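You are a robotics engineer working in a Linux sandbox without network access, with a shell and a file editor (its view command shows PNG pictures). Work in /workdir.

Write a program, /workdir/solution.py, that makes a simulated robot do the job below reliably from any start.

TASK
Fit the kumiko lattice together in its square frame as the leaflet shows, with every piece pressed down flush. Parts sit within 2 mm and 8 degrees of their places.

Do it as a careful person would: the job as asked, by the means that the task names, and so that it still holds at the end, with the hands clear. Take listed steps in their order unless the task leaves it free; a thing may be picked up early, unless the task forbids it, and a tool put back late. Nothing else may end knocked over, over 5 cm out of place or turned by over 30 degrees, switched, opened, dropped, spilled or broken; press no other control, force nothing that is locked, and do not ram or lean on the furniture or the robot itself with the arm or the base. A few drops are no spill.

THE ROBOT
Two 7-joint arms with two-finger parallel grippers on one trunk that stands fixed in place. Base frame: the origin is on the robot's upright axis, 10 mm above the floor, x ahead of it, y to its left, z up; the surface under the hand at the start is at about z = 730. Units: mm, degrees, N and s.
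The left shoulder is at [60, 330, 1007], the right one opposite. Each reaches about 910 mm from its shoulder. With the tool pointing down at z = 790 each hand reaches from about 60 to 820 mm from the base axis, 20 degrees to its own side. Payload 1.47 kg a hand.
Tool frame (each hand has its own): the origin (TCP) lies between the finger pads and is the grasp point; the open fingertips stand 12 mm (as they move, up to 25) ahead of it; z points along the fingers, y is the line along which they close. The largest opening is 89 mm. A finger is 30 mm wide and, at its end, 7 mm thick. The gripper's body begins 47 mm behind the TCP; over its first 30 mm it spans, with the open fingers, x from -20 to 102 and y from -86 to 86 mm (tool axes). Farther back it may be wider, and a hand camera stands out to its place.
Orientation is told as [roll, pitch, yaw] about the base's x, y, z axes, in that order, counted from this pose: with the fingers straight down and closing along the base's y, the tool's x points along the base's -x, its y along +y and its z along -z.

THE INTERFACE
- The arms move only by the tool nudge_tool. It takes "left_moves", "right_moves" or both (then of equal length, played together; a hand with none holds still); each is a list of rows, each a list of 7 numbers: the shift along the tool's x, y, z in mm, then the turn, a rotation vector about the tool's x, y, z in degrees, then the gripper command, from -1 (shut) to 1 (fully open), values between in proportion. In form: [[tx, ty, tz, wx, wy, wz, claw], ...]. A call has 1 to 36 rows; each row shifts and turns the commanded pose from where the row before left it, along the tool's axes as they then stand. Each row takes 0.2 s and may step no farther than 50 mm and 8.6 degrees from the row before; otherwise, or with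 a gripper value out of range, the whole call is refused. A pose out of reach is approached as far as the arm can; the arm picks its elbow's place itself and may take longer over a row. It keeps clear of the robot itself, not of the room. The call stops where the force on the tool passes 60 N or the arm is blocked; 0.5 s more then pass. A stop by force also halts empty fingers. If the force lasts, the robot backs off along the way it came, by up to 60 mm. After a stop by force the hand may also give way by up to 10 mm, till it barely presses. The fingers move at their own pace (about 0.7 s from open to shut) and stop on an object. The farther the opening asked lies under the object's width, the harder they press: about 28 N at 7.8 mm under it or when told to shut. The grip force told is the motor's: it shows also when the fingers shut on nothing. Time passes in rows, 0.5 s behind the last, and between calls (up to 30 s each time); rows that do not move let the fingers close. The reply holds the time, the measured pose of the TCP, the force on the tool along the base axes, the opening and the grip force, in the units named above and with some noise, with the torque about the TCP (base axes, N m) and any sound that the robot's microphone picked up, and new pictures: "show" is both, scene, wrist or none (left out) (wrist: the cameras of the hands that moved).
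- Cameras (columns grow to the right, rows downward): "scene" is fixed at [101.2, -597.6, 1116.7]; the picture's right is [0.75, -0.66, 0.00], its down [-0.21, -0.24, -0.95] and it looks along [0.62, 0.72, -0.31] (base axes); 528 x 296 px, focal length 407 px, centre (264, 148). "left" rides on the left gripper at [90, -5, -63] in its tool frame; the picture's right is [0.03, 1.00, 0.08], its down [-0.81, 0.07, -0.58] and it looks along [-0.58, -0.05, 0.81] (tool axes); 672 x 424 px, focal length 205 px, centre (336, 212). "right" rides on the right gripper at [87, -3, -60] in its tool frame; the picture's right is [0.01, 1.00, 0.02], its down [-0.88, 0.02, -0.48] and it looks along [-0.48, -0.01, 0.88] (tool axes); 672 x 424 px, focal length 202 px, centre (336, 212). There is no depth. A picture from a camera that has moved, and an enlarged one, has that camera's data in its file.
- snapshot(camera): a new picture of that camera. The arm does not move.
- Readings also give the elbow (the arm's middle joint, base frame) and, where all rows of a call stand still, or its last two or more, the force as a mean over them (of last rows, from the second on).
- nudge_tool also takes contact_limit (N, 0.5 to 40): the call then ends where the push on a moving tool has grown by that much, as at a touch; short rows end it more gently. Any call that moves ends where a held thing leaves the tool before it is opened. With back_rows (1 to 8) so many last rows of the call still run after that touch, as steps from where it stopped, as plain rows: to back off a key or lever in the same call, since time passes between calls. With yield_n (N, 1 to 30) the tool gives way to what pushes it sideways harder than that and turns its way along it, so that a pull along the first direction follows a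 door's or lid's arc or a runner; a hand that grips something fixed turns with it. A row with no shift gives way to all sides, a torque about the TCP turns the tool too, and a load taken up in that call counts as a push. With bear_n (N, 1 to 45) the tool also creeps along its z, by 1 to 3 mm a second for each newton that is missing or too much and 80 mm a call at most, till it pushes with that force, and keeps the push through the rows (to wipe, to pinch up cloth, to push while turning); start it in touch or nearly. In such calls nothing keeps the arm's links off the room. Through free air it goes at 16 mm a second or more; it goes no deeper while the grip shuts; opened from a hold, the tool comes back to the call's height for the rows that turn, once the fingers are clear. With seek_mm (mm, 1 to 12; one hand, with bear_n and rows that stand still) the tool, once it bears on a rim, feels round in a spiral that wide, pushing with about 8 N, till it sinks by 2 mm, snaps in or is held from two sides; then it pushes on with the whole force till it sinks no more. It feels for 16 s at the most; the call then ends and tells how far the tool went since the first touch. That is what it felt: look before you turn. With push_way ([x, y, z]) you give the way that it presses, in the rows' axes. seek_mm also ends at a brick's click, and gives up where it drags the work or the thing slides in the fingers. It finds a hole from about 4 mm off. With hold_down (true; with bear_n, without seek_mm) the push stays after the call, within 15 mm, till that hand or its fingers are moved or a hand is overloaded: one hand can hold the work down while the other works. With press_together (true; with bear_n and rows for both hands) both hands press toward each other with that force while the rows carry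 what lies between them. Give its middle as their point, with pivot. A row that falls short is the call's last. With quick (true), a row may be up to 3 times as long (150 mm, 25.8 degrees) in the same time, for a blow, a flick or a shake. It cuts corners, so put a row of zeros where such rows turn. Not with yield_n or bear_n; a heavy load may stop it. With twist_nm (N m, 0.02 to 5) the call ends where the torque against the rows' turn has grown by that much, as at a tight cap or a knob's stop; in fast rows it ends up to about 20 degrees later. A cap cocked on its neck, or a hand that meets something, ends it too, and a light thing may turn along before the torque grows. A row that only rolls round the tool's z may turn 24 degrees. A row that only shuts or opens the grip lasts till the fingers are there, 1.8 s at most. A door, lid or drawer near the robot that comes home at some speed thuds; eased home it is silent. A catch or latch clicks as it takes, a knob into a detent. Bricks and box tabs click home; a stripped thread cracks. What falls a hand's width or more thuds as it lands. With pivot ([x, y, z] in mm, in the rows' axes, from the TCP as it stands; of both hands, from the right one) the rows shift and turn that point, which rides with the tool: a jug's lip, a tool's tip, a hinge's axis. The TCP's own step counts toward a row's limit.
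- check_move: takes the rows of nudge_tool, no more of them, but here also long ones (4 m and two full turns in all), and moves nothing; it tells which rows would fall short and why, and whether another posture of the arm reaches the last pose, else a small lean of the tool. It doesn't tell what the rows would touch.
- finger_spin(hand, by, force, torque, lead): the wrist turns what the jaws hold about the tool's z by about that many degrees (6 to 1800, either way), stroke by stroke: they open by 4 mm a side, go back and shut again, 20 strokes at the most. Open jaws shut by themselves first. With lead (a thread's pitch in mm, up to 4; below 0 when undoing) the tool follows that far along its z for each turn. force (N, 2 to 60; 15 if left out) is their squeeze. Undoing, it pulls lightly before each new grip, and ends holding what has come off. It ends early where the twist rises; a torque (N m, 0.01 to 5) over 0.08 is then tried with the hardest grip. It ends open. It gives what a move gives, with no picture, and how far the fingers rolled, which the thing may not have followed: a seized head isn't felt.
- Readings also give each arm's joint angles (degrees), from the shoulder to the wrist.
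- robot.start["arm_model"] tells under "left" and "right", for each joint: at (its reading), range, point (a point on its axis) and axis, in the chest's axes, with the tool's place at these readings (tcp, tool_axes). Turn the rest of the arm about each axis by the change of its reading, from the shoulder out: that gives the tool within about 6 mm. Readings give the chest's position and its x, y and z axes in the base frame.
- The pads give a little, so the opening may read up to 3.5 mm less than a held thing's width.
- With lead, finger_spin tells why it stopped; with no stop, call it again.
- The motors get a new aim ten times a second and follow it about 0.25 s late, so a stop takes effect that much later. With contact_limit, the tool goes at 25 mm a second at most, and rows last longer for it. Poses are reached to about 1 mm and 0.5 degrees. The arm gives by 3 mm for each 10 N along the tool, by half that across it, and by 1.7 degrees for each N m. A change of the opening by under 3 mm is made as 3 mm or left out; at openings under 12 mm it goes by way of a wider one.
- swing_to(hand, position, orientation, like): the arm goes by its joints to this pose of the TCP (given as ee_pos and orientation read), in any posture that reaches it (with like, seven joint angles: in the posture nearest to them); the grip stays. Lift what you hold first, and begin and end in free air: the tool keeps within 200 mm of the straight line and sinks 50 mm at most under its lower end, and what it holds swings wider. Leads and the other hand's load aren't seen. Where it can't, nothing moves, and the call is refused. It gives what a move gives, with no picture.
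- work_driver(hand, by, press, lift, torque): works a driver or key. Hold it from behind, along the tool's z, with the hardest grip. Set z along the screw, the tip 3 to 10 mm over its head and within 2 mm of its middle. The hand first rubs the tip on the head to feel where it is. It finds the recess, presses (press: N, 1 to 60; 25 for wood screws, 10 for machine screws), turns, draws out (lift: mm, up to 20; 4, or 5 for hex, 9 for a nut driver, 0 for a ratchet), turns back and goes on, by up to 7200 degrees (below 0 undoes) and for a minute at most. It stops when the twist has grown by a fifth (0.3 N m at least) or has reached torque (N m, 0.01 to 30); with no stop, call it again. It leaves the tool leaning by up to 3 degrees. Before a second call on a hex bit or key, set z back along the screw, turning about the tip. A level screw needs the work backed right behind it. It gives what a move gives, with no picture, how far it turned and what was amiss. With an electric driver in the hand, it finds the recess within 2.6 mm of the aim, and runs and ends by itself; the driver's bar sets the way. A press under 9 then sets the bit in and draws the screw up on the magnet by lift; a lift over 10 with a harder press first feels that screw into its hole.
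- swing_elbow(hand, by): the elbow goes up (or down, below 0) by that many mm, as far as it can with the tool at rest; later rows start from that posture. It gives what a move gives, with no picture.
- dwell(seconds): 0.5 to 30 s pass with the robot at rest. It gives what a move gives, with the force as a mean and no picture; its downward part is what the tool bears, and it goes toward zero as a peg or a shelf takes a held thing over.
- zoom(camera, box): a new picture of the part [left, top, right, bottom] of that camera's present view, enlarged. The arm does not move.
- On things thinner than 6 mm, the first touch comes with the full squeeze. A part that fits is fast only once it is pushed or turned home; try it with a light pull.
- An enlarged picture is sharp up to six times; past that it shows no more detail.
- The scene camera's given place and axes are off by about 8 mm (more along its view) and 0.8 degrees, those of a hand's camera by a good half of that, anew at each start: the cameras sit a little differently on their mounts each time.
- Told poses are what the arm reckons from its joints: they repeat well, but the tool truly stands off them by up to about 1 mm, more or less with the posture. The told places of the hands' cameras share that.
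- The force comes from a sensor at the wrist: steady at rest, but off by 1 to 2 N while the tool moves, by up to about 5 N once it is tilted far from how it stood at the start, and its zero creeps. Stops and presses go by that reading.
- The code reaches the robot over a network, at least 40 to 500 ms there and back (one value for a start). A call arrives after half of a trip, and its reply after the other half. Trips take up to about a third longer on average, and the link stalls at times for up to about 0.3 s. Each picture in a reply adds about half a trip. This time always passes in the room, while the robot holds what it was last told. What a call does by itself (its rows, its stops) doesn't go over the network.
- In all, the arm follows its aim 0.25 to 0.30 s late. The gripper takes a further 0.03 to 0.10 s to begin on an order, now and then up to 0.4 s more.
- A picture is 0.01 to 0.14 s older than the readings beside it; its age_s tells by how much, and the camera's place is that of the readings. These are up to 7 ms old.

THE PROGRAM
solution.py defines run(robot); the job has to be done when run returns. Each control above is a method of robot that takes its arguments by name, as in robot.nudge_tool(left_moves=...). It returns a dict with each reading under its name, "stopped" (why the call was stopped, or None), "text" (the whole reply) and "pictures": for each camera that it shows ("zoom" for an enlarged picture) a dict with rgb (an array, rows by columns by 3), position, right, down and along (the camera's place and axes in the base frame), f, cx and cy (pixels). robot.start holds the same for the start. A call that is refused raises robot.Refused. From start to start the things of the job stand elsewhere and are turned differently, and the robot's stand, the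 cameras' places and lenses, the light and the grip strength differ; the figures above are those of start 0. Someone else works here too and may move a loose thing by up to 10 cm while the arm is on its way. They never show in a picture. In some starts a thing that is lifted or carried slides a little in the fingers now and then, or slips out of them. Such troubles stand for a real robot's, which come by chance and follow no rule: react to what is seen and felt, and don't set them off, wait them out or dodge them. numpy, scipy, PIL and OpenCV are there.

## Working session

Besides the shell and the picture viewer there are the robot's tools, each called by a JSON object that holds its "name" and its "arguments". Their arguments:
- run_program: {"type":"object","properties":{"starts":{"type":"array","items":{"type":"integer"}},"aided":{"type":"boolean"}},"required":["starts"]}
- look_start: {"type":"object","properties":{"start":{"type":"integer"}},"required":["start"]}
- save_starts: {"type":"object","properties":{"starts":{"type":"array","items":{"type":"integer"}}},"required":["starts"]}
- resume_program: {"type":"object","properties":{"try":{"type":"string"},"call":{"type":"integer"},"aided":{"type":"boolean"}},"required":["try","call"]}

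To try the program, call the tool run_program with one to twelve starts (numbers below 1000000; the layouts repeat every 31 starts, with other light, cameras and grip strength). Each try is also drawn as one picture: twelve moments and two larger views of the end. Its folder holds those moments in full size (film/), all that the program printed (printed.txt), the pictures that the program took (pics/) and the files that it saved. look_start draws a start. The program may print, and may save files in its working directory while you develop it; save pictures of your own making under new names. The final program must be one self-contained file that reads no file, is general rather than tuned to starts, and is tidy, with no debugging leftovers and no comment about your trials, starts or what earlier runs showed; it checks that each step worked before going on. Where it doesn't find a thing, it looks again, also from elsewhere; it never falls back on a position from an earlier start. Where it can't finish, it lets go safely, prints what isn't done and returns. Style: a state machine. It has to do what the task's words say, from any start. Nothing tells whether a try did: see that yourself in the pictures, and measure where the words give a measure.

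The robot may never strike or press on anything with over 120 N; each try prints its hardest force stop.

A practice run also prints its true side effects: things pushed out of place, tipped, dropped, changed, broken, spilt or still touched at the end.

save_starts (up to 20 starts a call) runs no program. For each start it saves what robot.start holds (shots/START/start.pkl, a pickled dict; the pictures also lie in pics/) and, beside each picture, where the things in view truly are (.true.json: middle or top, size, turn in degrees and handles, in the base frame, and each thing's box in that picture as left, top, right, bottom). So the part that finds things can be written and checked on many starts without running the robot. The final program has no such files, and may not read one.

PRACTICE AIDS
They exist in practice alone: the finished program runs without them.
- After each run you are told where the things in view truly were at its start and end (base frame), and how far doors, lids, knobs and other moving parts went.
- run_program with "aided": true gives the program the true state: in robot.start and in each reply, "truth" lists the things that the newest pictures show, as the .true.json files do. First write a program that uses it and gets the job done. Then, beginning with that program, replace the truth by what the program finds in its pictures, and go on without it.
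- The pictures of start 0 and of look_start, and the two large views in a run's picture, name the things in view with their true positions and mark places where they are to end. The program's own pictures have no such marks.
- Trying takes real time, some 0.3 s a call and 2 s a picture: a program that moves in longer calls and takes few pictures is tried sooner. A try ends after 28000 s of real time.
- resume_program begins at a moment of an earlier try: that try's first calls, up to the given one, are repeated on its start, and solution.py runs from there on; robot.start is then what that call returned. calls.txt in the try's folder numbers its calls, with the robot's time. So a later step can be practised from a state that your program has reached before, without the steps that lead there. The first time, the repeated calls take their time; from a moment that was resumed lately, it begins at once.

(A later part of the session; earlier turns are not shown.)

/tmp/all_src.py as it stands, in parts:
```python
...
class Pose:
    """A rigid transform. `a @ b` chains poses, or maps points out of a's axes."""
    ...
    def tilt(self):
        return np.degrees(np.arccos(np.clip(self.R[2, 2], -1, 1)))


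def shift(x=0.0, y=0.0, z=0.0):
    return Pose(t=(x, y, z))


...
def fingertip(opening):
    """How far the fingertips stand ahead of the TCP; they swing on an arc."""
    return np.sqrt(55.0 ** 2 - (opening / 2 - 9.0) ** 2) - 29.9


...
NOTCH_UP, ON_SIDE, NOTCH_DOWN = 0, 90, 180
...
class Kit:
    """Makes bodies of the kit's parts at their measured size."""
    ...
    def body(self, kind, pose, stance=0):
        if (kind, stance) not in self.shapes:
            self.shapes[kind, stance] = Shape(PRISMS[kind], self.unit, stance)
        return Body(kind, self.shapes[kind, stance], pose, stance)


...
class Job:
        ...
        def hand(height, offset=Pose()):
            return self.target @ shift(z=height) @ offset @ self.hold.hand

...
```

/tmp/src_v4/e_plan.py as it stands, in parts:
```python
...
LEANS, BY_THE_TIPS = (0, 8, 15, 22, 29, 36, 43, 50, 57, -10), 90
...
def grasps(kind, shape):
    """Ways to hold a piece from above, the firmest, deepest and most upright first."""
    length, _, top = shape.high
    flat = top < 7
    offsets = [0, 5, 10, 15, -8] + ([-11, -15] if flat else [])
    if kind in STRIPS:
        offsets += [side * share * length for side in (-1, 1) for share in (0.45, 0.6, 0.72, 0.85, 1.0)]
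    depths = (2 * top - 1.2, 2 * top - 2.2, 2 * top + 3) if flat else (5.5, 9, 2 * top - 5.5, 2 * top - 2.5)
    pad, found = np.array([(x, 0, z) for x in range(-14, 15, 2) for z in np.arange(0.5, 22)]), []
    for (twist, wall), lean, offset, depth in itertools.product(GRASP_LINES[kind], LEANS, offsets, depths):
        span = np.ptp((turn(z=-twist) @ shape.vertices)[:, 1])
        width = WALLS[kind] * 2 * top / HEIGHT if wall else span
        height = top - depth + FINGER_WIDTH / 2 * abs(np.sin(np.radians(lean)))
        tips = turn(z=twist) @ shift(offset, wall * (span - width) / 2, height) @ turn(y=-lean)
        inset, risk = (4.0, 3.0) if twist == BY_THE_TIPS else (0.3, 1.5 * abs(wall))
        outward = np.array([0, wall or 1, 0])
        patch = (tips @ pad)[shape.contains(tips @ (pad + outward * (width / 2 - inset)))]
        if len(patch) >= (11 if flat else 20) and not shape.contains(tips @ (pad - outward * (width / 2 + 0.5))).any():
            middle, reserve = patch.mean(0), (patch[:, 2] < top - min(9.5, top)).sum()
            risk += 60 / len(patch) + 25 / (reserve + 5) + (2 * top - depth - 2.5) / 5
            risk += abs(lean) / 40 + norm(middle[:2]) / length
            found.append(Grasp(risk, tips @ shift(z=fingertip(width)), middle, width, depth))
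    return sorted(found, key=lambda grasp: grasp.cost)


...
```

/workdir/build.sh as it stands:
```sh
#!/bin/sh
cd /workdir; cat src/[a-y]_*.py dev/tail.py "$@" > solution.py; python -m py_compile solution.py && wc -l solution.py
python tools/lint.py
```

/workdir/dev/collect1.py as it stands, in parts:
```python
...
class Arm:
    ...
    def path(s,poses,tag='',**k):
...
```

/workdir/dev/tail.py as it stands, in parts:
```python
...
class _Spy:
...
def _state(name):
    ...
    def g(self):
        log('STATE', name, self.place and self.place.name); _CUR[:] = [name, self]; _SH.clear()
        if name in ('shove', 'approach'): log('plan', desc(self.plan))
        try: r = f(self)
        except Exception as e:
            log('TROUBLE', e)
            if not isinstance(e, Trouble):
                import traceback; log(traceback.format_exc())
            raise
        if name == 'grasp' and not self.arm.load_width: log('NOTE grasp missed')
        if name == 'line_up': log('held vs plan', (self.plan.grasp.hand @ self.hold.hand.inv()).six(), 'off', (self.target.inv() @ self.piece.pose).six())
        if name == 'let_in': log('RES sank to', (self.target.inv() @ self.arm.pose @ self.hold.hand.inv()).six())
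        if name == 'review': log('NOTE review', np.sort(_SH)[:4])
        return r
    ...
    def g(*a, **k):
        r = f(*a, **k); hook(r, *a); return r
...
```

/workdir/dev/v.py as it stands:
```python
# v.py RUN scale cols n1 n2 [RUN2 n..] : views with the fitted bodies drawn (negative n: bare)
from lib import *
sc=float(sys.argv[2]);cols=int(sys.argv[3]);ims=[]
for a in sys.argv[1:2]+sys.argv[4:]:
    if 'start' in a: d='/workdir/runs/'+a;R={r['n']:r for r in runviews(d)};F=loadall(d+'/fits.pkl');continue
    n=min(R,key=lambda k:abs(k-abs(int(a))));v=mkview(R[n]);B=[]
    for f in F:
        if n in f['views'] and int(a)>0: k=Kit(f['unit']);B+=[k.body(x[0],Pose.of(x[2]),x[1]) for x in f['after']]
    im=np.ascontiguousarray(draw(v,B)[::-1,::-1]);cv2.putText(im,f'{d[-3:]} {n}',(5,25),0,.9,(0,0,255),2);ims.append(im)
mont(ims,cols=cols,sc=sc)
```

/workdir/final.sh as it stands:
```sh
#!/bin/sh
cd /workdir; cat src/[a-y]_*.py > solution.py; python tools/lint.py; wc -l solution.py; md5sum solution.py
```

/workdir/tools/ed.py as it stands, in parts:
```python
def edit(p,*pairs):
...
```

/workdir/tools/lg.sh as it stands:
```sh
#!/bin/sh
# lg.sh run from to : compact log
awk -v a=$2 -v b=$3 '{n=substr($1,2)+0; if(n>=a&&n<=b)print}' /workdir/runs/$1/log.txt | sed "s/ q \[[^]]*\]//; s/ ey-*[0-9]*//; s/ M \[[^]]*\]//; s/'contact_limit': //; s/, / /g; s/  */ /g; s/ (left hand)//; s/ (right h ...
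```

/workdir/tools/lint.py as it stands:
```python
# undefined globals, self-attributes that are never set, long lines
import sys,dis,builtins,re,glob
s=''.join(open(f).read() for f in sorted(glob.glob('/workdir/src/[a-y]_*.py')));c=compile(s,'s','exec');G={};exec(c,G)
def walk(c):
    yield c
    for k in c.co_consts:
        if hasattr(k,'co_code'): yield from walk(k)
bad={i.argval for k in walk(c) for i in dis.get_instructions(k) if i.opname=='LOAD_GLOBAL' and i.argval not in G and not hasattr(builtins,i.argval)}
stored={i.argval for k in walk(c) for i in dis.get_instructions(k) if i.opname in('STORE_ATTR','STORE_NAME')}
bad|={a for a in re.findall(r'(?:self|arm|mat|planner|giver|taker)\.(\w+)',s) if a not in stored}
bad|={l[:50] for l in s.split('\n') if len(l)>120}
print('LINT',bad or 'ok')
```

```bash
cd /workdir; python3 tools/ev.py 049; python3 tools/ev.py 050; sh tools/lg.sh 049_start372 8 18 | cut -c1-150; sh tools/lg.sh 050_start372 0 14 | cut -c1-150;  grep -E "\] plan |held vs|RES sank|RES press" runs/049_start372/log.txt | sed -e 's/ off .*//' -e 's/  */ /g' | awk '/plan [LRS]/{printf "\n"} {printf "%s | ", $0}' | sed -e 's/\[[0-9]*\] //g' -e 's/RES //g' -e 's/held vs plan/held/g' | cut -c1-210
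```

```text
372 [596] 1671s F12 v0.00 p-1.0..0.1 i0.57/1.2 set_down@10 found16 hand_over@42 set_down@53 found16 slid-7@145 w2.0@148 w2.5@149 slid-10@152 set_down@179 set_down@223 set_down@267 {413 NOTE grasp missed} {421 NOTE grasp missed} {423 TROUBLE the piece is not where it was} found6 rev0.99 => The lattice is complete.
372 [494] 1351s F12 v0.41 p-0.9..0.7 i0.57/1.6 hand_over@0 set_down@11 found16 w2.0@48 slid-6@78 w2.0@108 set_down@163 set_down@207 rev0.97 => The lattice is complete.
[8] . r swing 0 t 441.8 [410.1 -349.9 999.7] [0.1 0.0 -179.9] F [0.1 -0.3 0.7] op 25.6 g 0.1 
[8] STATE choose None
[8] STATE relay None
[9] . l 19 t 446.3 [486.3 34.1 781.2] [-0.1 -0.1 90.1] F [-0.1 -1.5 0.7] op 19.2 g 28.1 
[10] . l 4 {2.5} t 447.9 [486.4 33.5 770.1] [-0.1 -0.2 90.1] F [-0.3 -0.7 1.4] op 19.2 g 27.5 S 4: TOUCH; 
[10] STATE set_down None
[11] . l 13 {2.5} t 449.0 [486.4 33.7 770.1] [0.1 0.3 90.2] F [-0.2 -1.4 0.8] op 19.2 g 28.0 S 2: TOUCH; 
[12] . l 16 {'bear_n': 10.0 'push_way': [-0.005235963831419579 -0.0017453044413689093 0.9999847691815926]} t 452.9 [486.5 31.8 757.3] [-0.1 0.2 90.1] 
[13] . l 2 t 454.6 [486.5 32.0 757.3] [0.1 0.2 90.1] F [-0.3 -1.0 0.9] op 23.2 g 0.0 
[14] . l 3 t 455.8 [486.2 33.3 764.4] [0.1 0.3 90.1] F [-0.2 -1.0 0.6] op 23.2 g 0.0 
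[15] . l 1 t 456.7 [486.6 32.0 769.4] [0.1 0.2 90.1] F [0.0 -1.0 0.9] op 23.2 g 0.1 
[15] STATE choose None
[15] STATE survey None
[16] . l 19 t 461.2 [519.7 219.3 980.9] [-0.1 -0.1 179.9] F [-0.2 -0.9 0.8] op 23.2 g 0.1 
[17] . l swing 0 t 463.3 [411.3 349.4 999.6] [-0.2 0.1 -179.7] F [-0.3 -1.1 0.7] op 23.2 g 0.0 
[18] . r 13 t 467.2 [538.8 -35.2 981.0] [0.1 20.1 179.9] F [-0.3 -1.0 -1.0] op 88.4 g 0.1 
[0] cal 246.08051181309546 [691.02 75.37 760.44 0. 0. -0.13]
[0] STATE hand_over None
[1] . l 23 t 415.2 [539.9 15.5 840.9] [45.2 -0.1 -179.4] F [-0.1 -1.2 0.6] op 19.2 g 27.8 
[2] . r 13 t 418.9 [589.3 -75.4 902.2] [-44.7 0.0 -179.6] F [-0.5 -2.3 0.9] op 25.6 g 0.0 
[3] . r 3 t 420.1 [587.8 -32.2 859.2] [-44.8 -0.4 -179.2] F [-0.7 -2.1 0.7] op 25.6 g 0.1 
[4] . r 10 {4.0} t 422.8 [588.6 -11.9 839.3] [-44.7 0.1 -179.2] F [-0.7 -2.1 0.5] op 25.6 g 0.1 
[5] . r 2 t 424.2 [588.9 -12.5 839.0] [-44.6 0.1 -179.2] F [0.0 -3.6 0.5] op 9.6 g 28.2 
[6] . l 2 t 425.5 [540.1 16.0 840.6] [45.1 -0.4 -179.7] F [-0.2 -1.2 0.7] op 23.2 g 0.2 
[7] . l 7 t 427.5 [539.6 79.5 904.0] [45.0 -0.3 -179.6] F [-0.4 -1.1 0.7] op 23.2 g 0.1 
[7] STATE choose None
[7] STATE relay None
[8] . l 13 t 430.8 [520.3 219.9 981.0] [0.2 0.2 -180.0] F [0.0 -0.9 0.7] op 23.2 g 0.0 
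[9] . l swing 0 t 432.3 [409.5 350.2 1000.3] [0.1 -0.1 -179.9] F [0.0 -1.2 0.7] op 23.2 g 0.0 
[10] . r 21 t 437.2 [485.6 14.3 782.7] [0.1 0.2 -90.4] F [-0.3 -0.4 0.2] op 9.6 g 27.3 
[11] . r 4 {2.5} t 438.6 [486.6 12.9 769.5] [0.0 0.2 -90.0] F [-0.4 -0.3 0.2] op 9.6 g 27.6 
[11] STATE set_down None
[12] . r 13 {2.5} t 441.0 [486.6 13.0 757.5] [0.1 -0.2 -90.0] F [-0.2 -0.4 -0.2] op 9.6 g 27.5 S 9: TOUCH; 
[13] . r 2 t 442.3 [486.7 13.1 757.7] [0.1 -0.2 -90.0] F [-0.2 -0.3 0.3] op 14.0 g 0.1 
[14] . r 4 t 443.7 [486.9 12.9 779.0] [0.1 -0.2 -90.0] F [-0.4 -0.3 0.3] op 14.0 g 0.0 
[14] STATE choose None
[14] STATE survey None

plan L l0 d8 m-49 c1.5 op 28.1 at [485.9 -17.1 734.8 -0. 0. -90. ] | 
plan L l0 d16 m0 c1.3 op 18.6 at [560.2 76. 748.5 -0.2 0.2 -90. ] | held [-0.18 -0.5 0.98 0.38 0.08 -0.09] | sank to [-0.03 -0.32 0.36 -0.17 -0.09 -0.06] | press -0.5 | press -0.7 | 
plan L l8 d16 m-1 c1.6 op 18.6 at [675.3 297.7 749. -0. 0. 5.6] | held [ 0.64 -0.53 0.33 0. 0.44 -0.11] | sank to [-0.28 0.06 0.24 -0.03 -0.11 -0.03] | press -0.8 | press -0.6 | 
plan L l8 d16 m-9 c1.9 op 18.6 at [677.7 347.4 749. 0. 0. 0.5] | held [ 2.19 -0.38 -6.61 -0.08 0.43 0.03] | sank to [ 1.1 0.02 5.06 -0.04 -0.14 -0.24] | held [ 3.3 -0.89 -9.97 -0.33 3.54 -0.21] | sank to [ 2.51
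plan R l0 d16 m0 c4.9 op 16.3 at [ 740.5 -202.4 748.5 0. -0. 40.2] | 
plan L l43 d16 m0 c3.5 op 16.3 at [561. 14.4 748.5 0. 0. 90. ] | held [ 0.1 -0.21 0.23 0.12 0.04 0.14] | sank to [-0.34 0.21 0.61 -0.22 -0.31 -0.19] | press -0.1 | press -0.2 | 
plan R l8 d16 m-2 c5.2 op 16.3 at [ 794.2 -248.6 748.6 0. 0. 0.7] | 
plan L l36 d16 m-4 c3.3 op 16.3 at [561. 14.4 748.5 0. 0. 90. ] | held [ 0.1 -0.73 0.03 0.05 -0.07 -0.02] | sank to [ 0.3 0.22 0.52 -0.21 -0.06 0.22] | press -0.9 | press -0.9 | 
plan R l8 d16 m3 c4.9 op 13.5 at [ 746.6 -116.1 748.5 -0. 0. -0.3] | 
plan L l0 d16 m0 c1.1 op 16.3 at [561. 14.4 748.5 0. 0. 90. ] | held [ 0.78 -0.47 0.08 0.28 -0.37 -0.13] | sank to [-0.23 0.13 0.84 0.33 0.21 0.21] | press -0.0 | press 0.1 | 
plan R l8 d16 m-2 c1.8 op 16.3 at [723.4 -92.3 748.7 -0. -0. 3.1] | held [ 0.44 0.45 0.01 -0.11 -0.17 0.09] | sank to [ 0.4 0.41 0.52 -0.26 0.29 0.33] | press -0.5 | press -0.4 | 
plan L l22 d16 m-12 c3.8 op 16.3 at [ 628.5 -196.2 748.7 -0. 0. -11.6] | held [-0.52 -1.06 -0.01 0.1 -0.14 -0.21] | sank to [ 0.01 0.22 9.54 -0.12 0.15 0.17] | press -0.9 | 
plan R l29 d16 m-14 c4.6 op 15.3 at [ 625.9 -114.9 748.8 -0. 0. 1.4] | held [ 1.02 0.26 0.63 -0.02 -0.14 -0.02] | sank to [-0.65 -0.45 9.86 -0.15 0.12 0.05] | press -1.0 | 
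plan R l22 d16 m-12 c3.3 op 16.3 at [ 641.1 -141.7 748.8 -0.1 0. 4.1] | held [ 1.02 0.44 0.98 -0.05 -0.13 -0.1 ] | sank to [-0.79 -0.47 10.88 0.02 0.22 0.05] | press -0.1 | 
plan R l0 d16 m0 c4.9 op 88.8 at [639.5 -71.4 748.7 -0.1 -0. 2.7] | 
plan R l0 d16 m0 c6.0 op 88.8 at [639.8 -71.4 749. -0. 0. 2.7] | 
plan R l0 d16 m-33 c4.6 op 13.2 at [634.5 -67.1 749.3 -0. 0. 2.5] | 
plan R l10 d16 m-23 c5.0 op 13.8 at [610.6 -59.7 748.7 -0. -0. -1.4] | held [ 0.59 -0.11 0.41 -0.04 -0.78 -0.01] | sank to [-0.38 -0.51 14. 0.12 -0.1 -0.12] | press -0.4 | 
plan L l29 d16 m1 c4.1 op 64.3 at [544.9 455.2 745.8 -11.1 1.4 51.4] | held [ 0.04 -0.69 -0.38 0.27 -0.36 -0.1 ] | sank to [-0.36 0.06 13.35 0.12 -0. -0.13] | press -0.6 | 
plan L l0 d13 m0 c3.1 op 64.3 at [640. 412.7 748.7 -0. -0. 65.1] | held [ 0.85 0.38 -0.17 0.08 -0.18 0.02] | sank to [-0.16 -0.44 14. -0.22 0.37 -0.02] | press -0.4 | 
plan L l22 d16 m2 c3.5 op 64.3 at [804.6 395. 748.6 -0. 0. 47.5] | held [ 0.16 -0.78 -0.01 1.94 -2.03 0.03] | sank to [-0.61 -0.51 10.51 -0.09 -0.12 0.52] | press 0.1 | 
plan L l29 d16 m1 c3.7 op 64.3 at [729.5 405.2 748.5 -0. -0.1 72.8] | held [ 0.3 -0.52 -0.09 0.18 -0.08 0.07] | sank to [-0.16 0.44 14. 0.19 0.15 0.21] | press -0.5 | 
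plan R l50 d16 m0 c5.0 op 69.7 at [ 645.4 -258.1 748.7 -0. -0. -0. ] | held [ 0.19 0.39 0.98 0.08 0.01 -0. ] | sank to [-0.33 0.3 13.94 -0.06 0.49 -0.12] | press 0.1 | 
```

```bash
cd /workdir; sh tools/lg.sh 049_start372 405 424 | cut -c1-150; cd dev; python3 v.py 049_start372 0.8 3 407 415 423
```

```text
[405] . r 24 t 1270.0 [640.1 -86.1 789.2] [-0.1 -0.2 92.8] F [-0.1 -0.5 0.8] op 88.8 g 0.1 
[406] fit refit cross 1 moved [ 0.31 0.02 0.29 0.02 0.01 -0.03] sup 0.55
[406] fit refit cross 1 moved [ 0.34 -0.15 0.49 0.61 0.08 0.03] sup 0.56
[406] RES seen 0.50
[406] STATE grasp near right upper cross piece
[407] . r 2 t 1271.2 [640.3 -85.7 786.2] [0.1 0.3 92.8] F [0.2 -0.1 1.0] op 88.8 g 0.1 
[408] . r 3 {3.0} t 1272.5 [640.2 -86.8 775.0] [-0.1 -0.1 92.3] F [0.0 0.1 0.6] op 88.8 g 0.1 
[409] . r 10 {3.0} t 1275.2 [640.3 -87.3 755.0] [-0.1 -0.1 92.8] F [-0.1 -0.2 0.6] op 88.8 g 0.0 
[410] . r 2 t 1277.2 [643.3 -86.1 763.2] [-0.5 -0.1 92.7] F [-2.1 -0.5 11.4] op 0.0 g 21.9 
[411] . r 2 t 1279.3 [643.2 -86.2 763.0] [-0.5 0.0 92.7] F [0.0 0.0 1.0] op 88.8 g 0.0 
[412] . r 4 t 1280.8 [640.9 -86.8 775.8] [0.0 -0.2 92.7] F [0.1 -0.5 0.8] op 88.8 g 0.1 
[413] . r 2 t 1281.8 [643.5 -86.4 783.7] [-0.4 0.0 92.7] F [-0.1 -0.2 0.6] op 88.8 g 0.0 
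[413] NOTE grasp missed
[413] STATE choose near right upper cross piece
[413] STATE approach near right upper cross piece
[413] plan R l0 d16 m0 c6.0 op 88.8 at [639.8 -71.4 749. -0. 0. 2.7]
[414] . r 6 t 1306.2 [639.8 -85.9 790.5] [0.1 0.2 92.7] F [0.2 0.0 0.8] op 88.8 g 0.0 
[415] fit refit cross 1 moved [-5.15 4.51 0.25 0.02 0.02 -0.18] sup 0.52
[415] fit refit cross 1 moved [-5.11 4.39 0.41 0.76 0.19 -0.04] sup 0.53
[415] RES seen 0.48
[415] STATE grasp near right upper cross piece
[416] . r 2 t 1307.5 [634.6 -82.2 786.1] [0.1 0.2 92.7] F [0.1 -0.2 0.4] op 88.8 g 0.0 
[417] . r 3 {3.0} t 1308.7 [634.3 -82.3 775.2] [0.0 -0.3 92.2] F [0.2 0.0 0.5] op 88.8 g 0.1 
[418] . r 10 {3.0} t 1311.4 [634.2 -81.8 755.7] [-0.3 0.4 92.7] F [0.1 -0.1 1.0] op 88.8 g 0.1 
[419] . r 2 t 1312.8 [633.3 -81.6 763.3] [0.1 0.0 92.9] F [-0.2 -1.0 1.0] op 0.0 g 23.0 S 2: the held thing left the tool; 
[420] . r 2 t 1314.7 [634.0 -80.8 762.7] [0.1 0.1 92.9] F [-0.1 0.0 0.8] op 88.8 g 0.1 
[421] . r 4 t 1316.1 [633.9 -81.4 783.5] [0.1 0.1 92.9] F [-0.2 -0.3 0.6] op 88.8 g 0.1 
[421] NOTE grasp missed
[421] STATE choose near right upper cross piece
[421] STATE approach near right upper cross piece
[421] plan R l0 d16 m-33 c4.6 op 13.2 at [634.5 -67.1 749.3 -0. 0. 2.5]
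[422] . r 18 t 1332.5 [591.0 -70.1 801.9] [-0.3 0.1 -177.7] F [0.2 -0.1 0.5] op 12.8 g 0.0 
[423] fit refit cross 1 moved [ 0.84 -0.81 -0.01 -0.03 -0. -3.7 ] sup 0.24
[423] fit refit cross 1 moved [ 0.36 -0.69 -0.44 0.21 -0.39 -3.61] sup 0.22
[423] RES seen 0.00
[423] TROUBLE the piece is not where it was
[423] STATE recover near right upper cross piece
[424] . r 10 {8.0} t 1335.3 [591.6 -70.4 832.1] [-0.3 0.2 -177.7] F [0.1 -0.3 0.7] op 12.8 g 0.0 
```

View /workdir/view/a.png

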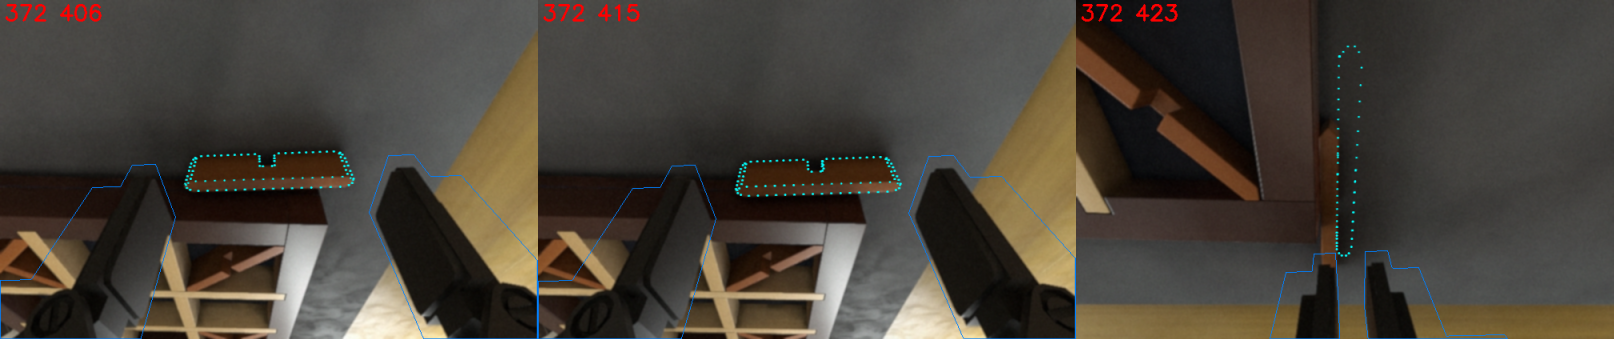

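```bash
cd /workdir; python3 - <<'EOF'
import sys; sys.path.insert(0,'tools')
from ed import edit
edit('src/e_plan.py',('''        if len(patch) >= (11 if flat else 20) and not shape''','''        if twist == BY_THE_TIPS and abs(patch[:, 1].sum()) > 0.7 * len(patch):
            continue  # The points would slide off the pads' edges.
        if len(patch) >= (11 if flat else 20) and not shape'''))
EOF
./build.sh; cd dev; head -12 lib.py; python3 - <<'EOF'
from lib import *
for u in (1.04,1.195):
    k=Kit(u);b=k.body('cross',Pose(),NOTCH_UP)
    G=[g for g in grasps('cross',b.shape) if g.width>60]
    print(len(G),sorted({(round(g.hand.tilt()),round((g.hand@shift(z=-fingertip(g.width))).t[1])) for g in G}))
EOF
timeout 500 python3 k5.py cross 0 60 | tail -5
```

```text
1947 solution.py
LINT ok
import os;os.environ["OMP_NUM_THREADS"]=os.environ["OPENBLAS_NUM_THREADS"]="1"
import glob,pickle,time,sys,json
src=''.join(open(f).read() for f in sorted(glob.glob('/workdir/src/[a-y]_*.py')))
open('/tmp/all_src.py','w').write(src)
exec(compile(src,'/tmp/all_src.py','exec'))
np.set_printoptions(precision=2,suppress=True,linewidth=200)
def rgb8(v): return (255*v.image**(1/2.2)).clip(0,255).astype(np.uint8)[:,:,::-1].copy()
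def draw(v,bodies,sc=1,others=()):
    im=cv2.resize(rgb8(v),None,fx=sc,fy=sc,interpolation=cv2.INTER_CUBIC)
    m=cv2.resize(v.mask([v.gripper]).astype(np.uint8),None,fx=sc,fy=sc)
    cv2.drawContours(im,cv2.findContours(m,cv2.RETR_LIST,cv2.CHAIN_APPROX_SIMPLE)[0],-1,(255,128,0),1)
    for b in bodies:
86 [(0, -8), (0, 0), (0, 5), (0, 10), (8, -8), (8, 0), (8, 5), (8, 10), (10, -8), (10, 0), (10, 5), (10, 10), (15, -8), (15, 0), (15, 5), (15, 10), (22, 0), (22, 5), (22, 10), (22, 15), (29, 0), (29, 5), (29, 10), (29, 15), (36, 5), (36, 10), (36, 15), (36, 17), (43, 5), (43, 10), (43, 15), (43, 17), (50, 5), (50, 10), (50, 15), (50, 17), (57, 5), (57, 10), (57, 15), (57, 17)]
95 [(0, -8), (0, 0), (0, 5), (0, 10), (8, -8), (8, 0), (8, 5), (8, 10), (10, -8), (10, 0), (10, 5), (10, 10), (15, -8), (15, 0), (15, 5), (15, 10), (22, -8), (22, 0), (22, 5), (22, 10), (22, 15), (29, 0), (29, 5), (29, 10), (29, 15), (36, 0), (36, 5), (36, 10), (36, 15), (43, 0), (43, 5), (43, 10), (43, 15), (43, 19), (50, 5), (50, 10), (50, 15), (50, 19), (57, 5), (57, 10), (57, 15), (57, 19)]
cross 0 9s fail 2/60 by D: [(720, '0/6'), (750, '0/12'), (780, '0/14'), (810, '0/12'), (840, '0/6'), (870, '2/4')]
D,angle,leaflet,frame,x,y: [(886, 72, 69, 209, 216, 317), (888, 58, 126, 224, 183, -371)]
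```

```bash
cd /workdir; cat dev/inject.py; ./final.sh; cp solution.py /tmp/final_v6.py; ./build.sh dev/inject.py
```

```text
# ======================= development: drop pieces on purpose to exercise the recovery
_carry = Job.carry; _DROP = dict(seen=set(), rng=None, now=False); _PDROP = 0.3
def carry(self):
    if _DROP['rng'] is None: _DROP['rng'] = np.random.default_rng(int(abs(sum(self.robot.start['left_ee_pos'])) * 10))
    k = len(self.done)
    _DROP['now'] = k not in _DROP['seen'] and _DROP['rng'].random() < _PDROP
    _DROP['seen'].add(k); _DROP['w'] = self.arm.load_width
    return _carry(self)
Job.carry = carry
_ga = _Spy.__getattr__
def _ga2(s, n):
    f = _ga(s, n)
    def g(**k):
        key = [a for a in k if 'moves' in a]
        if n == 'nudge_tool' and _DROP['now'] and k[key[0]][0][6] == -1:
            _DROP['now'] = False; rows = k[key[0]]; i = int(_DROP['rng'].integers(3, max(4, len(rows) - 4)))
            rows = [list(r) for r in rows[:i + 2]]
            for r in rows[i:]: r[6] = 2 * (_DROP['w'] + 10) / 88.8 - 1
            f(**{key[0]: rows}); log('NOTE inject')
            return f(**{key[0]: [[0, 0, 0, 0, 0, 0, -1]]})
        return f(**k)
    return g
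_Spy.__getattr__ = _ga2
LINT ok
1853 solution.py
7cb4c2bedde61041f4a355663ab40e2b  solution.py
1972 solution.py
LINT ok
```

{"name": "run_program", "arguments": {"starts": [384,385,386,387,388,389,390,391]}}

```text
start 384: the program ran to its end; ended at 2320 s after 1097 calls; force stops 0; side effects: none; picture: runs/051_start384/film.png
truly, at the start (base frame, mm): lattice frame middle [707.0, -41.0, 757.0], turned -5.0 degrees; long bar middle [705.0, 122.0, 751.0], turned -173.0 degrees; long bar middle [675.0, 146.0, 751.0], turned 11.0 degrees; long bar middle [660.0, 187.0, 751.0], turned 3.0 degrees; long bar middle [661.0, 225.0, 751.0], turned 5.0 degrees; cross piece middle [748.0, -193.0, 751.0], turned -9.0 degrees; cross piece middle [770.0, -258.0, 751.0], turned 172.0 degrees; cross piece middle [758.0, -337.0, 751.0], turned -30.0 degrees; cross piece middle [879.0, -330.0, 751.0], turned -51.0 degrees; cross piece middle [653.0, -201.0, 751.0], turned 5.0 degrees; cross piece middle [636.0, -247.0, 751.0], turned -180.0 degrees; cross piece middle [673.0, -278.0, 751.0], turned -174.0 degrees; cross piece middle [665.0, -324.0, 751.0], turned 5.0 degrees; green diamond middle [462.0, 161.0, 742.0], turned 2.0 degrees; green diamond middle [659.0, -385.0, 751.0], turned 116.0 degrees; green diamond middle [699.0, 286.0, 751.0], turned 139.0 degrees
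truly, at the end (base frame, mm): lattice frame middle [707.0, -40.0, 757.0], turned -5.0 degrees; long bar middle [743.0, -43.0, 763.0], turned -95.0 degrees; long bar middle [672.0, -37.0, 763.0], turned -95.0 degrees; long bar middle [704.0, -75.0, 763.0], turned -5.0 degrees; long bar middle [710.0, -5.0, 763.0], turned -5.0 degrees; cross piece middle [643.0, 37.0, 763.0], turned -50.0 degrees; cross piece middle [771.0, -117.0, 763.0], turned 130.0 degrees; cross piece middle [784.0, 23.0, 763.0], turned 40.0 degrees; cross piece middle [631.0, -105.0, 763.0], turned 40.0 degrees; cross piece middle [784.0, 24.0, 763.0], turned -50.0 degrees; cross piece middle [772.0, -117.0, 763.0], turned -140.0 degrees; cross piece middle [643.0, 36.0, 763.0], turned -140.0 degrees; cross piece middle [631.0, -105.0, 763.0], turned 130.0 degrees; green diamond middle [778.0, -47.0, 763.0], turned -5.0 degrees; green diamond middle [637.0, -35.0, 763.0], turned 85.0 degrees; green diamond middle [713.0, 30.0, 763.0], turned 85.0 degrees
Setback in carry: the piece slipped out of the fingers
Setback in carry: the piece slipped out of the fingers
Setback in carry: the piece slipped out of the fingers
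Setback in carry: the piece slipped out of the fingers
Setback in carry: the piece slipped out of the fingers
Setback in carry: the piece slipped out of the fingers
Setback in carry: the piece slipped out of the fingers
Setback in carry: the piece slipped out of the fingers
Setback in carry: the piece slipped out of the fingers
The lattice is complete.

start 385: the program ran to its end; ended at 1399 s after 705 calls; force stops 0; side effects: none; picture: runs/051_start385/film.png
truly, at the start (base frame, mm): lattice frame middle [709.0, -43.0, 754.0], turned -89.0 degrees; long bar middle [693.0, 86.0, 749.0], turned 1.0 degrees; long bar middle [705.0, 143.0, 749.0], turned -4.0 degrees; long bar middle [709.0, 165.0, 749.0], turned -5.0 degrees; long bar middle [726.0, 201.0, 749.0], turned 1.0 degrees; cross piece middle [744.0, -204.0, 749.0], turned -142.0 degrees; cross piece middle [766.0, -258.0, 749.0], turned 179.0 degrees; cross piece middle [735.0, -309.0, 749.0], turned -170.0 degrees; cross piece middle [786.0, -329.0, 749.0], turned 18.0 degrees; cross piece middle [640.0, -220.0, 749.0], turned -18.0 degrees; cross piece middle [631.0, -269.0, 749.0], turned 128.0 degrees; cross piece middle [610.0, -301.0, 749.0], turned -28.0 degrees; cross piece middle [607.0, -343.0, 749.0], turned -24.0 degrees; green diamond middle [555.0, 148.0, 749.0], turned -78.0 degrees; green diamond middle [678.0, 278.0, 749.0], turned -93.0 degrees; green diamond middle [635.0, -404.0, 749.0], turned -113.0 degrees
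truly, at the end (base frame, mm): lattice frame middle [710.0, -43.0, 754.0], turned -89.0 degrees; long bar middle [741.0, -42.0, 759.0], turned 91.0 degrees; long bar middle [678.0, -43.0, 759.0], turned -89.0 degrees; long bar middle [711.0, -74.0, 759.0], turned 1.0 degrees; long bar middle [709.0, -12.0, 759.0], turned 1.0 degrees; cross piece middle [770.0, 21.0, 759.0], turned -134.0 degrees; cross piece middle [773.0, -103.0, 759.0], turned 136.0 degrees; cross piece middle [646.0, 18.0, 759.0], turned 136.0 degrees; cross piece middle [649.0, -106.0, 759.0], turned 47.0 degrees; cross piece middle [770.0, 21.0, 759.0], turned -44.0 degrees; cross piece middle [646.0, 18.0, 759.0], turned -134.0 degrees; cross piece middle [649.0, -106.0, 759.0], turned 137.0 degrees; cross piece middle [773.0, -103.0, 759.0], turned 46.0 degrees; green diamond middle [772.0, -41.0, 759.0], turned -89.0 degrees; green diamond middle [708.0, 20.0, 759.0], turned -89.0 degrees; green diamond middle [648.0, -44.0, 759.0], turned 1.0 degrees
Setback in carry: the piece slipped out of the fingers
Setback in carry: the piece slipped out of the fingers
Setback in carry: the piece slipped out of the fingers
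The lattice is complete.

start 386: the program ran to its end; ended at 1669 s after 742 calls; force stops 0; side effects: none; picture: runs/051_start386/film.png
truly, at the start (base frame, mm): lattice frame middle [705.0, -108.0, 759.0], turned -93.0 degrees; long bar middle [692.0, 28.0, 754.0], turned -9.0 degrees; long bar middle [715.0, 93.0, 754.0], turned -11.0 degrees; long bar middle [728.0, 127.0, 754.0], turned -180.0 degrees; long bar middle [729.0, 182.0, 754.0], turned 165.0 degrees; cross piece middle [729.0, -275.0, 754.0], turned 123.0 degrees; cross piece middle [678.0, -336.0, 754.0], turned 105.0 degrees; cross piece middle [810.0, -412.0, 754.0], turned 126.0 degrees; cross piece middle [766.0, -454.0, 754.0], turned 63.0 degrees; cross piece middle [632.0, -239.0, 754.0], turned 179.0 degrees; cross piece middle [629.0, -299.0, 754.0], turned -173.0 degrees; cross piece middle [614.0, -342.0, 754.0], turned -176.0 degrees; cross piece middle [606.0, -385.0, 754.0], turned 180.0 degrees; green diamond middle [575.0, 252.0, 754.0], turned 12.0 degrees; green diamond middle [695.0, 232.0, 754.0], turned -127.0 degrees; green diamond middle [628.0, -442.0, 754.0], turned 163.0 degrees
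truly, at the end (base frame, mm): lattice frame middle [705.0, -108.0, 759.0], turned -93.0 degrees; long bar middle [737.0, -110.0, 764.0], turned 87.0 degrees; long bar middle [674.0, -106.0, 764.0], turned -93.0 degrees; long bar middle [707.0, -77.0, 764.0], turned 177.0 degrees; long bar middle [704.0, -139.0, 764.0], turned -3.0 degrees; cross piece middle [771.0, -49.0, 764.0], turned -138.0 degrees; cross piece middle [646.0, -42.0, 764.0], turned 132.0 degrees; cross piece middle [640.0, -167.0, 764.0], turned -138.0 degrees; cross piece middle [763.0, -174.0, 764.0], turned -49.0 degrees; cross piece middle [771.0, -49.0, 764.0], turned 132.0 degrees; cross piece middle [764.0, -174.0, 764.0], turned -137.0 degrees; cross piece middle [640.0, -167.0, 764.0], turned -48.0 degrees; cross piece middle [647.0, -42.0, 764.0], turned -138.0 degrees; green diamond middle [643.0, -105.0, 764.0], turned -93.0 degrees; green diamond middle [702.0, -170.0, 764.0], turned 177.0 degrees; green diamond middle [767.0, -112.0, 764.0], turned -93.0 degrees
Setback in carry: the piece slipped out of the fingers
Setback in carry: the piece slipped out of the fingers
The lattice is complete.

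start 387: the program ran to its end; ended at 1630 s after 786 calls; force stops 0; side effects: none; picture: runs/051_start387/film.png
truly, at the start (base frame, mm): lattice frame middle [685.0, -45.0, 760.0], turned -87.0 degrees; long bar middle [669.0, 93.0, 755.0], turned 3.0 degrees; long bar middle [671.0, 137.0, 755.0], turned 1.0 degrees; long bar middle [661.0, 171.0, 755.0], turned 174.0 degrees; long bar middle [686.0, 205.0, 755.0], turned -2.0 degrees; cross piece middle [723.0, -193.0, 755.0], turned -3.0 degrees; cross piece middle [761.0, -260.0, 755.0], turned 170.0 degrees; cross piece middle [781.0, -374.0, 755.0], turned 123.0 degrees; cross piece middle [761.0, -308.0, 755.0], turned -168.0 degrees; cross piece middle [605.0, -211.0, 755.0], turned 158.0 degrees; cross piece middle [615.0, -248.0, 755.0], turned 13.0 degrees; cross piece middle [599.0, -286.0, 755.0], turned 28.0 degrees; cross piece middle [600.0, -324.0, 755.0], turned 33.0 degrees; green diamond middle [463.0, 98.0, 746.0], turned -12.0 degrees; green diamond middle [643.0, 255.0, 755.0], turned 167.0 degrees; green diamond middle [718.0, 264.0, 755.0], turned 75.0 degrees
truly, at the end (base frame, mm): lattice frame middle [685.0, -45.0, 760.0], turned -87.0 degrees; long bar middle [717.0, -43.0, 766.0], turned 93.0 degrees; long bar middle [654.0, -46.0, 766.0], turned -87.0 degrees; long bar middle [687.0, -77.0, 766.0], turned -177.0 degrees; long bar middle [684.0, -13.0, 766.0], turned 3.0 degrees; cross piece middle [745.0, 21.0, 766.0], turned -132.0 degrees; cross piece middle [751.0, -105.0, 766.0], turned 137.0 degrees; cross piece middle [619.0, 15.0, 766.0], turned 138.0 degrees; cross piece middle [625.0, -111.0, 766.0], turned -132.0 degrees; cross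 piece middle [745.0, 21.0, 766.0], turned 137.0 degrees; cross piece middle [625.0, -110.0, 766.0], turned -42.0 degrees; cross piece middle [619.0, 15.0, 766.0], turned 48.0 degrees; cross piece middle [751.0, -105.0, 766.0], turned 47.0 degrees; green diamond middle [748.0, -42.0, 766.0], turned 3.0 degrees; green diamond middle [622.0, -48.0, 766.0], turned 93.0 degrees; green diamond middle [682.0, 18.0, 766.0], turned -177.0 degrees
Setback in carry: the piece slipped out of the fingers
Setback in carry: the piece slipped out of the fingers
Setback in carry: the piece slipped out of the fingers
Setback in carry: the piece slipped out of the fingers
The lattice is complete.

start 388: the program ran to its end; ended at 1480 s after 721 calls; force stops 0; side effects: none; picture: runs/051_start388/film.png
truly, at the start (base frame, mm): lattice frame middle [674.0, -71.0, 768.0], turned -94.0 degrees; long bar middle [683.0, 76.0, 762.0], turned -4.0 degrees; long bar middle [679.0, 111.0, 762.0], turned -3.0 degrees; long bar middle [688.0, 151.0, 762.0], turned -4.0 degrees; long bar middle [701.0, 195.0, 762.0], turned -10.0 degrees; cross piece middle [735.0, -218.0, 762.0], turned 3.0 degrees; cross piece middle [733.0, -258.0, 762.0], turned -12.0 degrees; cross piece middle [728.0, -289.0, 762.0], turned 161.0 degrees; cross piece middle [788.0, -367.0, 762.0], turned 110.0 degrees; cross piece middle [606.0, -214.0, 762.0], turned 177.0 degrees; cross piece middle [616.0, -243.0, 762.0], turned -167.0 degrees; cross piece middle [593.0, -313.0, 762.0], turned -9.0 degrees; cross piece middle [604.0, -346.0, 762.0], turned 162.0 degrees; green diamond middle [538.0, 158.0, 762.0], turned 7.0 degrees; green diamond middle [627.0, 296.0, 760.0],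 turned -36.0 degrees; green diamond middle [726.0, 247.0, 762.0], turned -134.0 degrees
truly, at the end (base frame, mm): lattice frame middle [674.0, -71.0, 768.0], turned -94.0 degrees; long bar middle [638.0, -68.0, 774.0], turned -94.0 degrees; long bar middle [711.0, -73.0, 774.0], turned 86.0 degrees; long bar middle [677.0, -34.0, 774.0], turned -4.0 degrees; long bar middle [672.0, -106.0, 774.0], turned -4.0 degrees; cross piece middle [598.0, -138.0, 774.0], turned 41.0 degrees; cross piece middle [607.0, 5.0, 774.0], turned -48.0 degrees; cross piece middle [741.0, -146.0, 774.0], turned 131.0 degrees; cross piece middle [751.0, -3.0, 774.0], turned -139.0 degrees; cross piece middle [751.0, -3.0, 774.0], turned 131.0 degrees; cross piece middle [607.0, 5.0, 774.0], turned -139.0 degrees; cross piece middle [599.0, -138.0, 774.0], turned -49.0 degrees; cross piece middle [741.0, -146.0, 774.0], turned -139.0 degrees; green diamond middle [746.0, -75.0, 774.0], turned -4.0 degrees; green diamond middle [603.0, -66.0, 774.0], turned 86.0 degrees; green diamond middle [678.0, 1.0, 774.0], turned 176.0 degrees
Setback in carry: the piece slipped out of the fingers
Setback in carry: the piece slipped out of the fingers
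Setback in carry: the piece slipped out of the fingers
Setback in carry: the piece slipped out of the fingers
Setback in carry: the piece slipped out of the fingers
The lattice is complete.

start 389: the program ran to its end; ended at 2228 s after 906 calls; force stops 0; side effects: none; picture: runs/051_start389/film.png
truly, at the start (base frame, mm): lattice frame middle [673.0, -39.0, 769.0], turned -93.0 degrees; long bar middle [702.0, 110.0, 763.0], turned -6.0 degrees; long bar middle [699.0, 137.0, 763.0], turned -7.0 degrees; long bar middle [710.0, 183.0, 763.0], turned -11.0 degrees; long bar middle [700.0, 228.0, 763.0], turned 170.0 degrees; cross piece middle [704.0, -190.0, 763.0], turned 7.0 degrees; cross piece middle [702.0, -237.0, 763.0], turned -11.0 degrees; cross piece middle [700.0, -271.0, 763.0], turned -26.0 degrees; cross piece middle [722.0, -348.0, 763.0], turned 55.0 degrees; cross piece middle [582.0, -188.0, 763.0], turned 134.0 degrees; cross piece middle [582.0, -234.0, 763.0], turned -2.0 degrees; cross piece middle [599.0, -266.0, 763.0], turned -10.0 degrees; cross piece middle [590.0, -310.0, 763.0], turned 0.0 degrees; green diamond middle [543.0, 138.0, 763.0], turned -149.0 degrees; green diamond middle [664.0, 333.0, 760.0], turned -6.0 degrees; green diamond middle [724.0, 282.0, 763.0], turned 45.0 degrees
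truly, at the end (base frame, mm): lattice frame middle [673.0, -38.0, 769.0], turned -93.0 degrees; long bar middle [640.0, -36.0, 774.0], turned -93.0 degrees; long bar middle [706.0, -40.0, 774.0], turned -93.0 degrees; long bar middle [671.0, -71.0, 774.0], turned -3.0 degrees; long bar middle [675.0, -5.0, 774.0], turned 177.0 degrees; cross piece middle [742.0, 24.0, 774.0], turned 42.0 degrees; cross piece middle [611.0, 32.0, 774.0], turned -48.0 degrees; cross piece middle [736.0, -108.0, 774.0], turned -48.0 degrees; cross piece middle [604.0, -102.0, 774.0], turned 42.0 degrees; cross piece middle [742.0, 24.0, 774.0], turned 132.0 degrees; cross piece middle [603.0, -102.0, 774.0], turned -48.0 degrees; cross piece middle [610.0, 32.0, 774.0], turned 42.0 degrees; cross piece middle [736.0, -108.0, 774.0], turned 43.0 degrees; green diamond middle [739.0, -42.0, 774.0], turned 177.0 degrees; green diamond middle [607.0, -35.0, 774.0], turned 87.0 degrees; green diamond middle [676.0, 28.0, 774.0], turned -3.0 degrees
Setback in carry: the piece slipped out of the fingers
Setback in carry: the piece slipped out of the fingers
Setback in carry: the piece slipped out of the fingers
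Setback in carry: the piece slipped out of the fingers
Setback in relay: the piece slipped out of the fingers
Setback in carry: the piece slipped out of the fingers
Setback in carry: the piece slipped out of the fingers
The lattice is complete.

start 390: the program ran to its end; ended at 1708 s after 844 calls; force stops 0; side effects: none; picture: runs/051_start390/film.png
truly, at the start (base frame, mm): lattice frame middle [681.0, -32.0, 766.0], turned -84.0 degrees; long bar middle [670.0, 125.0, 761.0], turned -7.0 degrees; long bar middle [691.0, 165.0, 761.0], turned 2.0 degrees; long bar middle [667.0, 196.0, 761.0], turned 3.0 degrees; long bar middle [669.0, 228.0, 761.0], turned 5.0 degrees; cross piece middle [799.0, -171.0, 761.0], turned -21.0 degrees; cross piece middle [776.0, -229.0, 761.0], turned 7.0 degrees; cross piece middle [767.0, -352.0, 761.0], turned -109.0 degrees; cross piece middle [768.0, -298.0, 761.0], turned -162.0 degrees; cross piece middle [636.0, -189.0, 761.0], turned 15.0 degrees; cross piece middle [635.0, -222.0, 761.0], turned 13.0 degrees; cross piece middle [667.0, -251.0, 761.0], turned -162.0 degrees; cross piece middle [638.0, -301.0, 761.0], turned 6.0 degrees; green diamond middle [446.0, 75.0, 752.0], turned 21.0 degrees; green diamond middle [613.0, 292.0, 761.0], turned -72.0 degrees; green diamond middle [696.0, 288.0, 761.0], turned 29.0 degrees
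truly, at the end (base frame, mm): lattice frame middle [681.0, -32.0, 766.0], turned -84.0 degrees; long bar middle [714.0, -29.0, 772.0], turned -84.0 degrees; long bar middle [648.0, -35.0, 772.0], turned -84.0 degrees; long bar middle [678.0, 0.0, 772.0], turned 6.0 degrees; long bar middle [684.0, -65.0, 772.0], turned 6.0 degrees; cross piece middle [610.0, 27.0, 772.0], turned -40.0 degrees; cross piece middle [740.0, 39.0, 772.0], turned 51.0 degrees; cross piece middle [622.0, -104.0, 772.0], turned -129.0 degrees; cross piece middle [753.0, -90.0, 772.0], turned 142.0 degrees; cross piece middle [753.0, -90.0, 772.0], turned 50.0 degrees; cross piece middle [622.0, -104.0, 772.0], turned -39.0 degrees; cross piece middle [609.0, 27.0, 772.0], turned -129.0 degrees; cross piece middle [740.0, 39.0, 772.0], turned -39.0 degrees; green diamond middle [746.0, -26.0, 772.0], turned 96.0 degrees; green diamond middle [615.0, -39.0, 772.0], turned 6.0 degrees; green diamond middle [674.0, 33.0, 772.0], turned 6.0 degrees
Setback in carry: the piece slipped out of the fingers
Setback in carry: the piece slipped out of the fingers
Setback in carry: the piece slipped out of the fingers
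Setback in carry: the piece slipped out of the fingers
Setback in carry: the piece slipped out of the fingers
Setback in carry: the piece slipped out of the fingers
The lattice is complete.

start 391: the program ran to its end; ended at 1848 s after 845 calls; force stops 0; side effects: none; picture: runs/051_start391/film.png
truly, at the start (base frame, mm): lattice frame middle [673.0, -2.0, 757.0], turned -91.0 degrees; long bar middle [691.0, 146.0, 752.0], turned 2.0 degrees; long bar middle [680.0, 175.0, 752.0], turned 0.0 degrees; long bar middle [685.0, 187.0, 752.0], turned 179.0 degrees; long bar middle [668.0, 259.0, 752.0], turned 180.0 degrees; cross piece middle [719.0, -152.0, 752.0], turned -8.0 degrees; cross piece middle [728.0, -199.0, 752.0], turned -2.0 degrees; cross piece middle [715.0, -243.0, 752.0], turned -167.0 degrees; cross piece middle [635.0, -321.0, 752.0], turned 72.0 degrees; cross piece middle [605.0, -161.0, 752.0], turned 165.0 degrees; cross piece middle [630.0, -209.0, 752.0], turned 175.0 degrees; cross piece middle [600.0, -236.0, 752.0], turned 167.0 degrees; cross piece middle [600.0, -282.0, 752.0], turned -166.0 degrees; green diamond middle [502.0, 334.0, 749.0], turned -95.0 degrees; green diamond middle [636.0, 304.0, 752.0], turned 103.0 degrees; green diamond middle [739.0, 300.0, 752.0], turned 45.0 degrees
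truly, at the end (base frame, mm): lattice frame middle [673.0, -2.0, 757.0], turned -91.0 degrees; long bar middle [708.0, -3.0, 763.0], turned -91.0 degrees; long bar middle [639.0, -2.0, 763.0], turned -91.0 degrees; long bar middle [674.0, 32.0, 763.0], turned 179.0 degrees; long bar middle [673.0, -37.0, 763.0], turned 179.0 degrees; cross piece middle [603.0, -70.0, 763.0], turned 44.0 degrees; cross piece middle [606.0, 68.0, 763.0], turned -46.0 degrees; cross piece middle [741.0, -72.0, 763.0], turned 135.0 degrees; cross piece middle [744.0, 66.0, 763.0], turned 45.0 degrees; cross piece middle [743.0, 66.0, 763.0], turned 134.0 degrees; cross piece middle [606.0, 68.0, 763.0], turned -136.0 degrees; cross piece middle [603.0, -70.0, 763.0], turned 135.0 degrees; cross piece middle [741.0, -72.0, 763.0], turned -136.0 degrees; green diamond middle [605.0, -1.0, 763.0], turned -91.0 degrees; green diamond middle [742.0, -3.0, 763.0], turned -1.0 degrees; green diamond middle [674.0, 67.0, 763.0], turned -1.0 degrees
Setback in carry: the piece slipped out of the fingers
Setback in carry: the piece slipped out of the fingers
Setback in carry: the piece slipped out of the fingers
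Setback in approach: the piece is not where it was
Setback in carry: the piece slipped out of the fingers
The lattice is complete.
```

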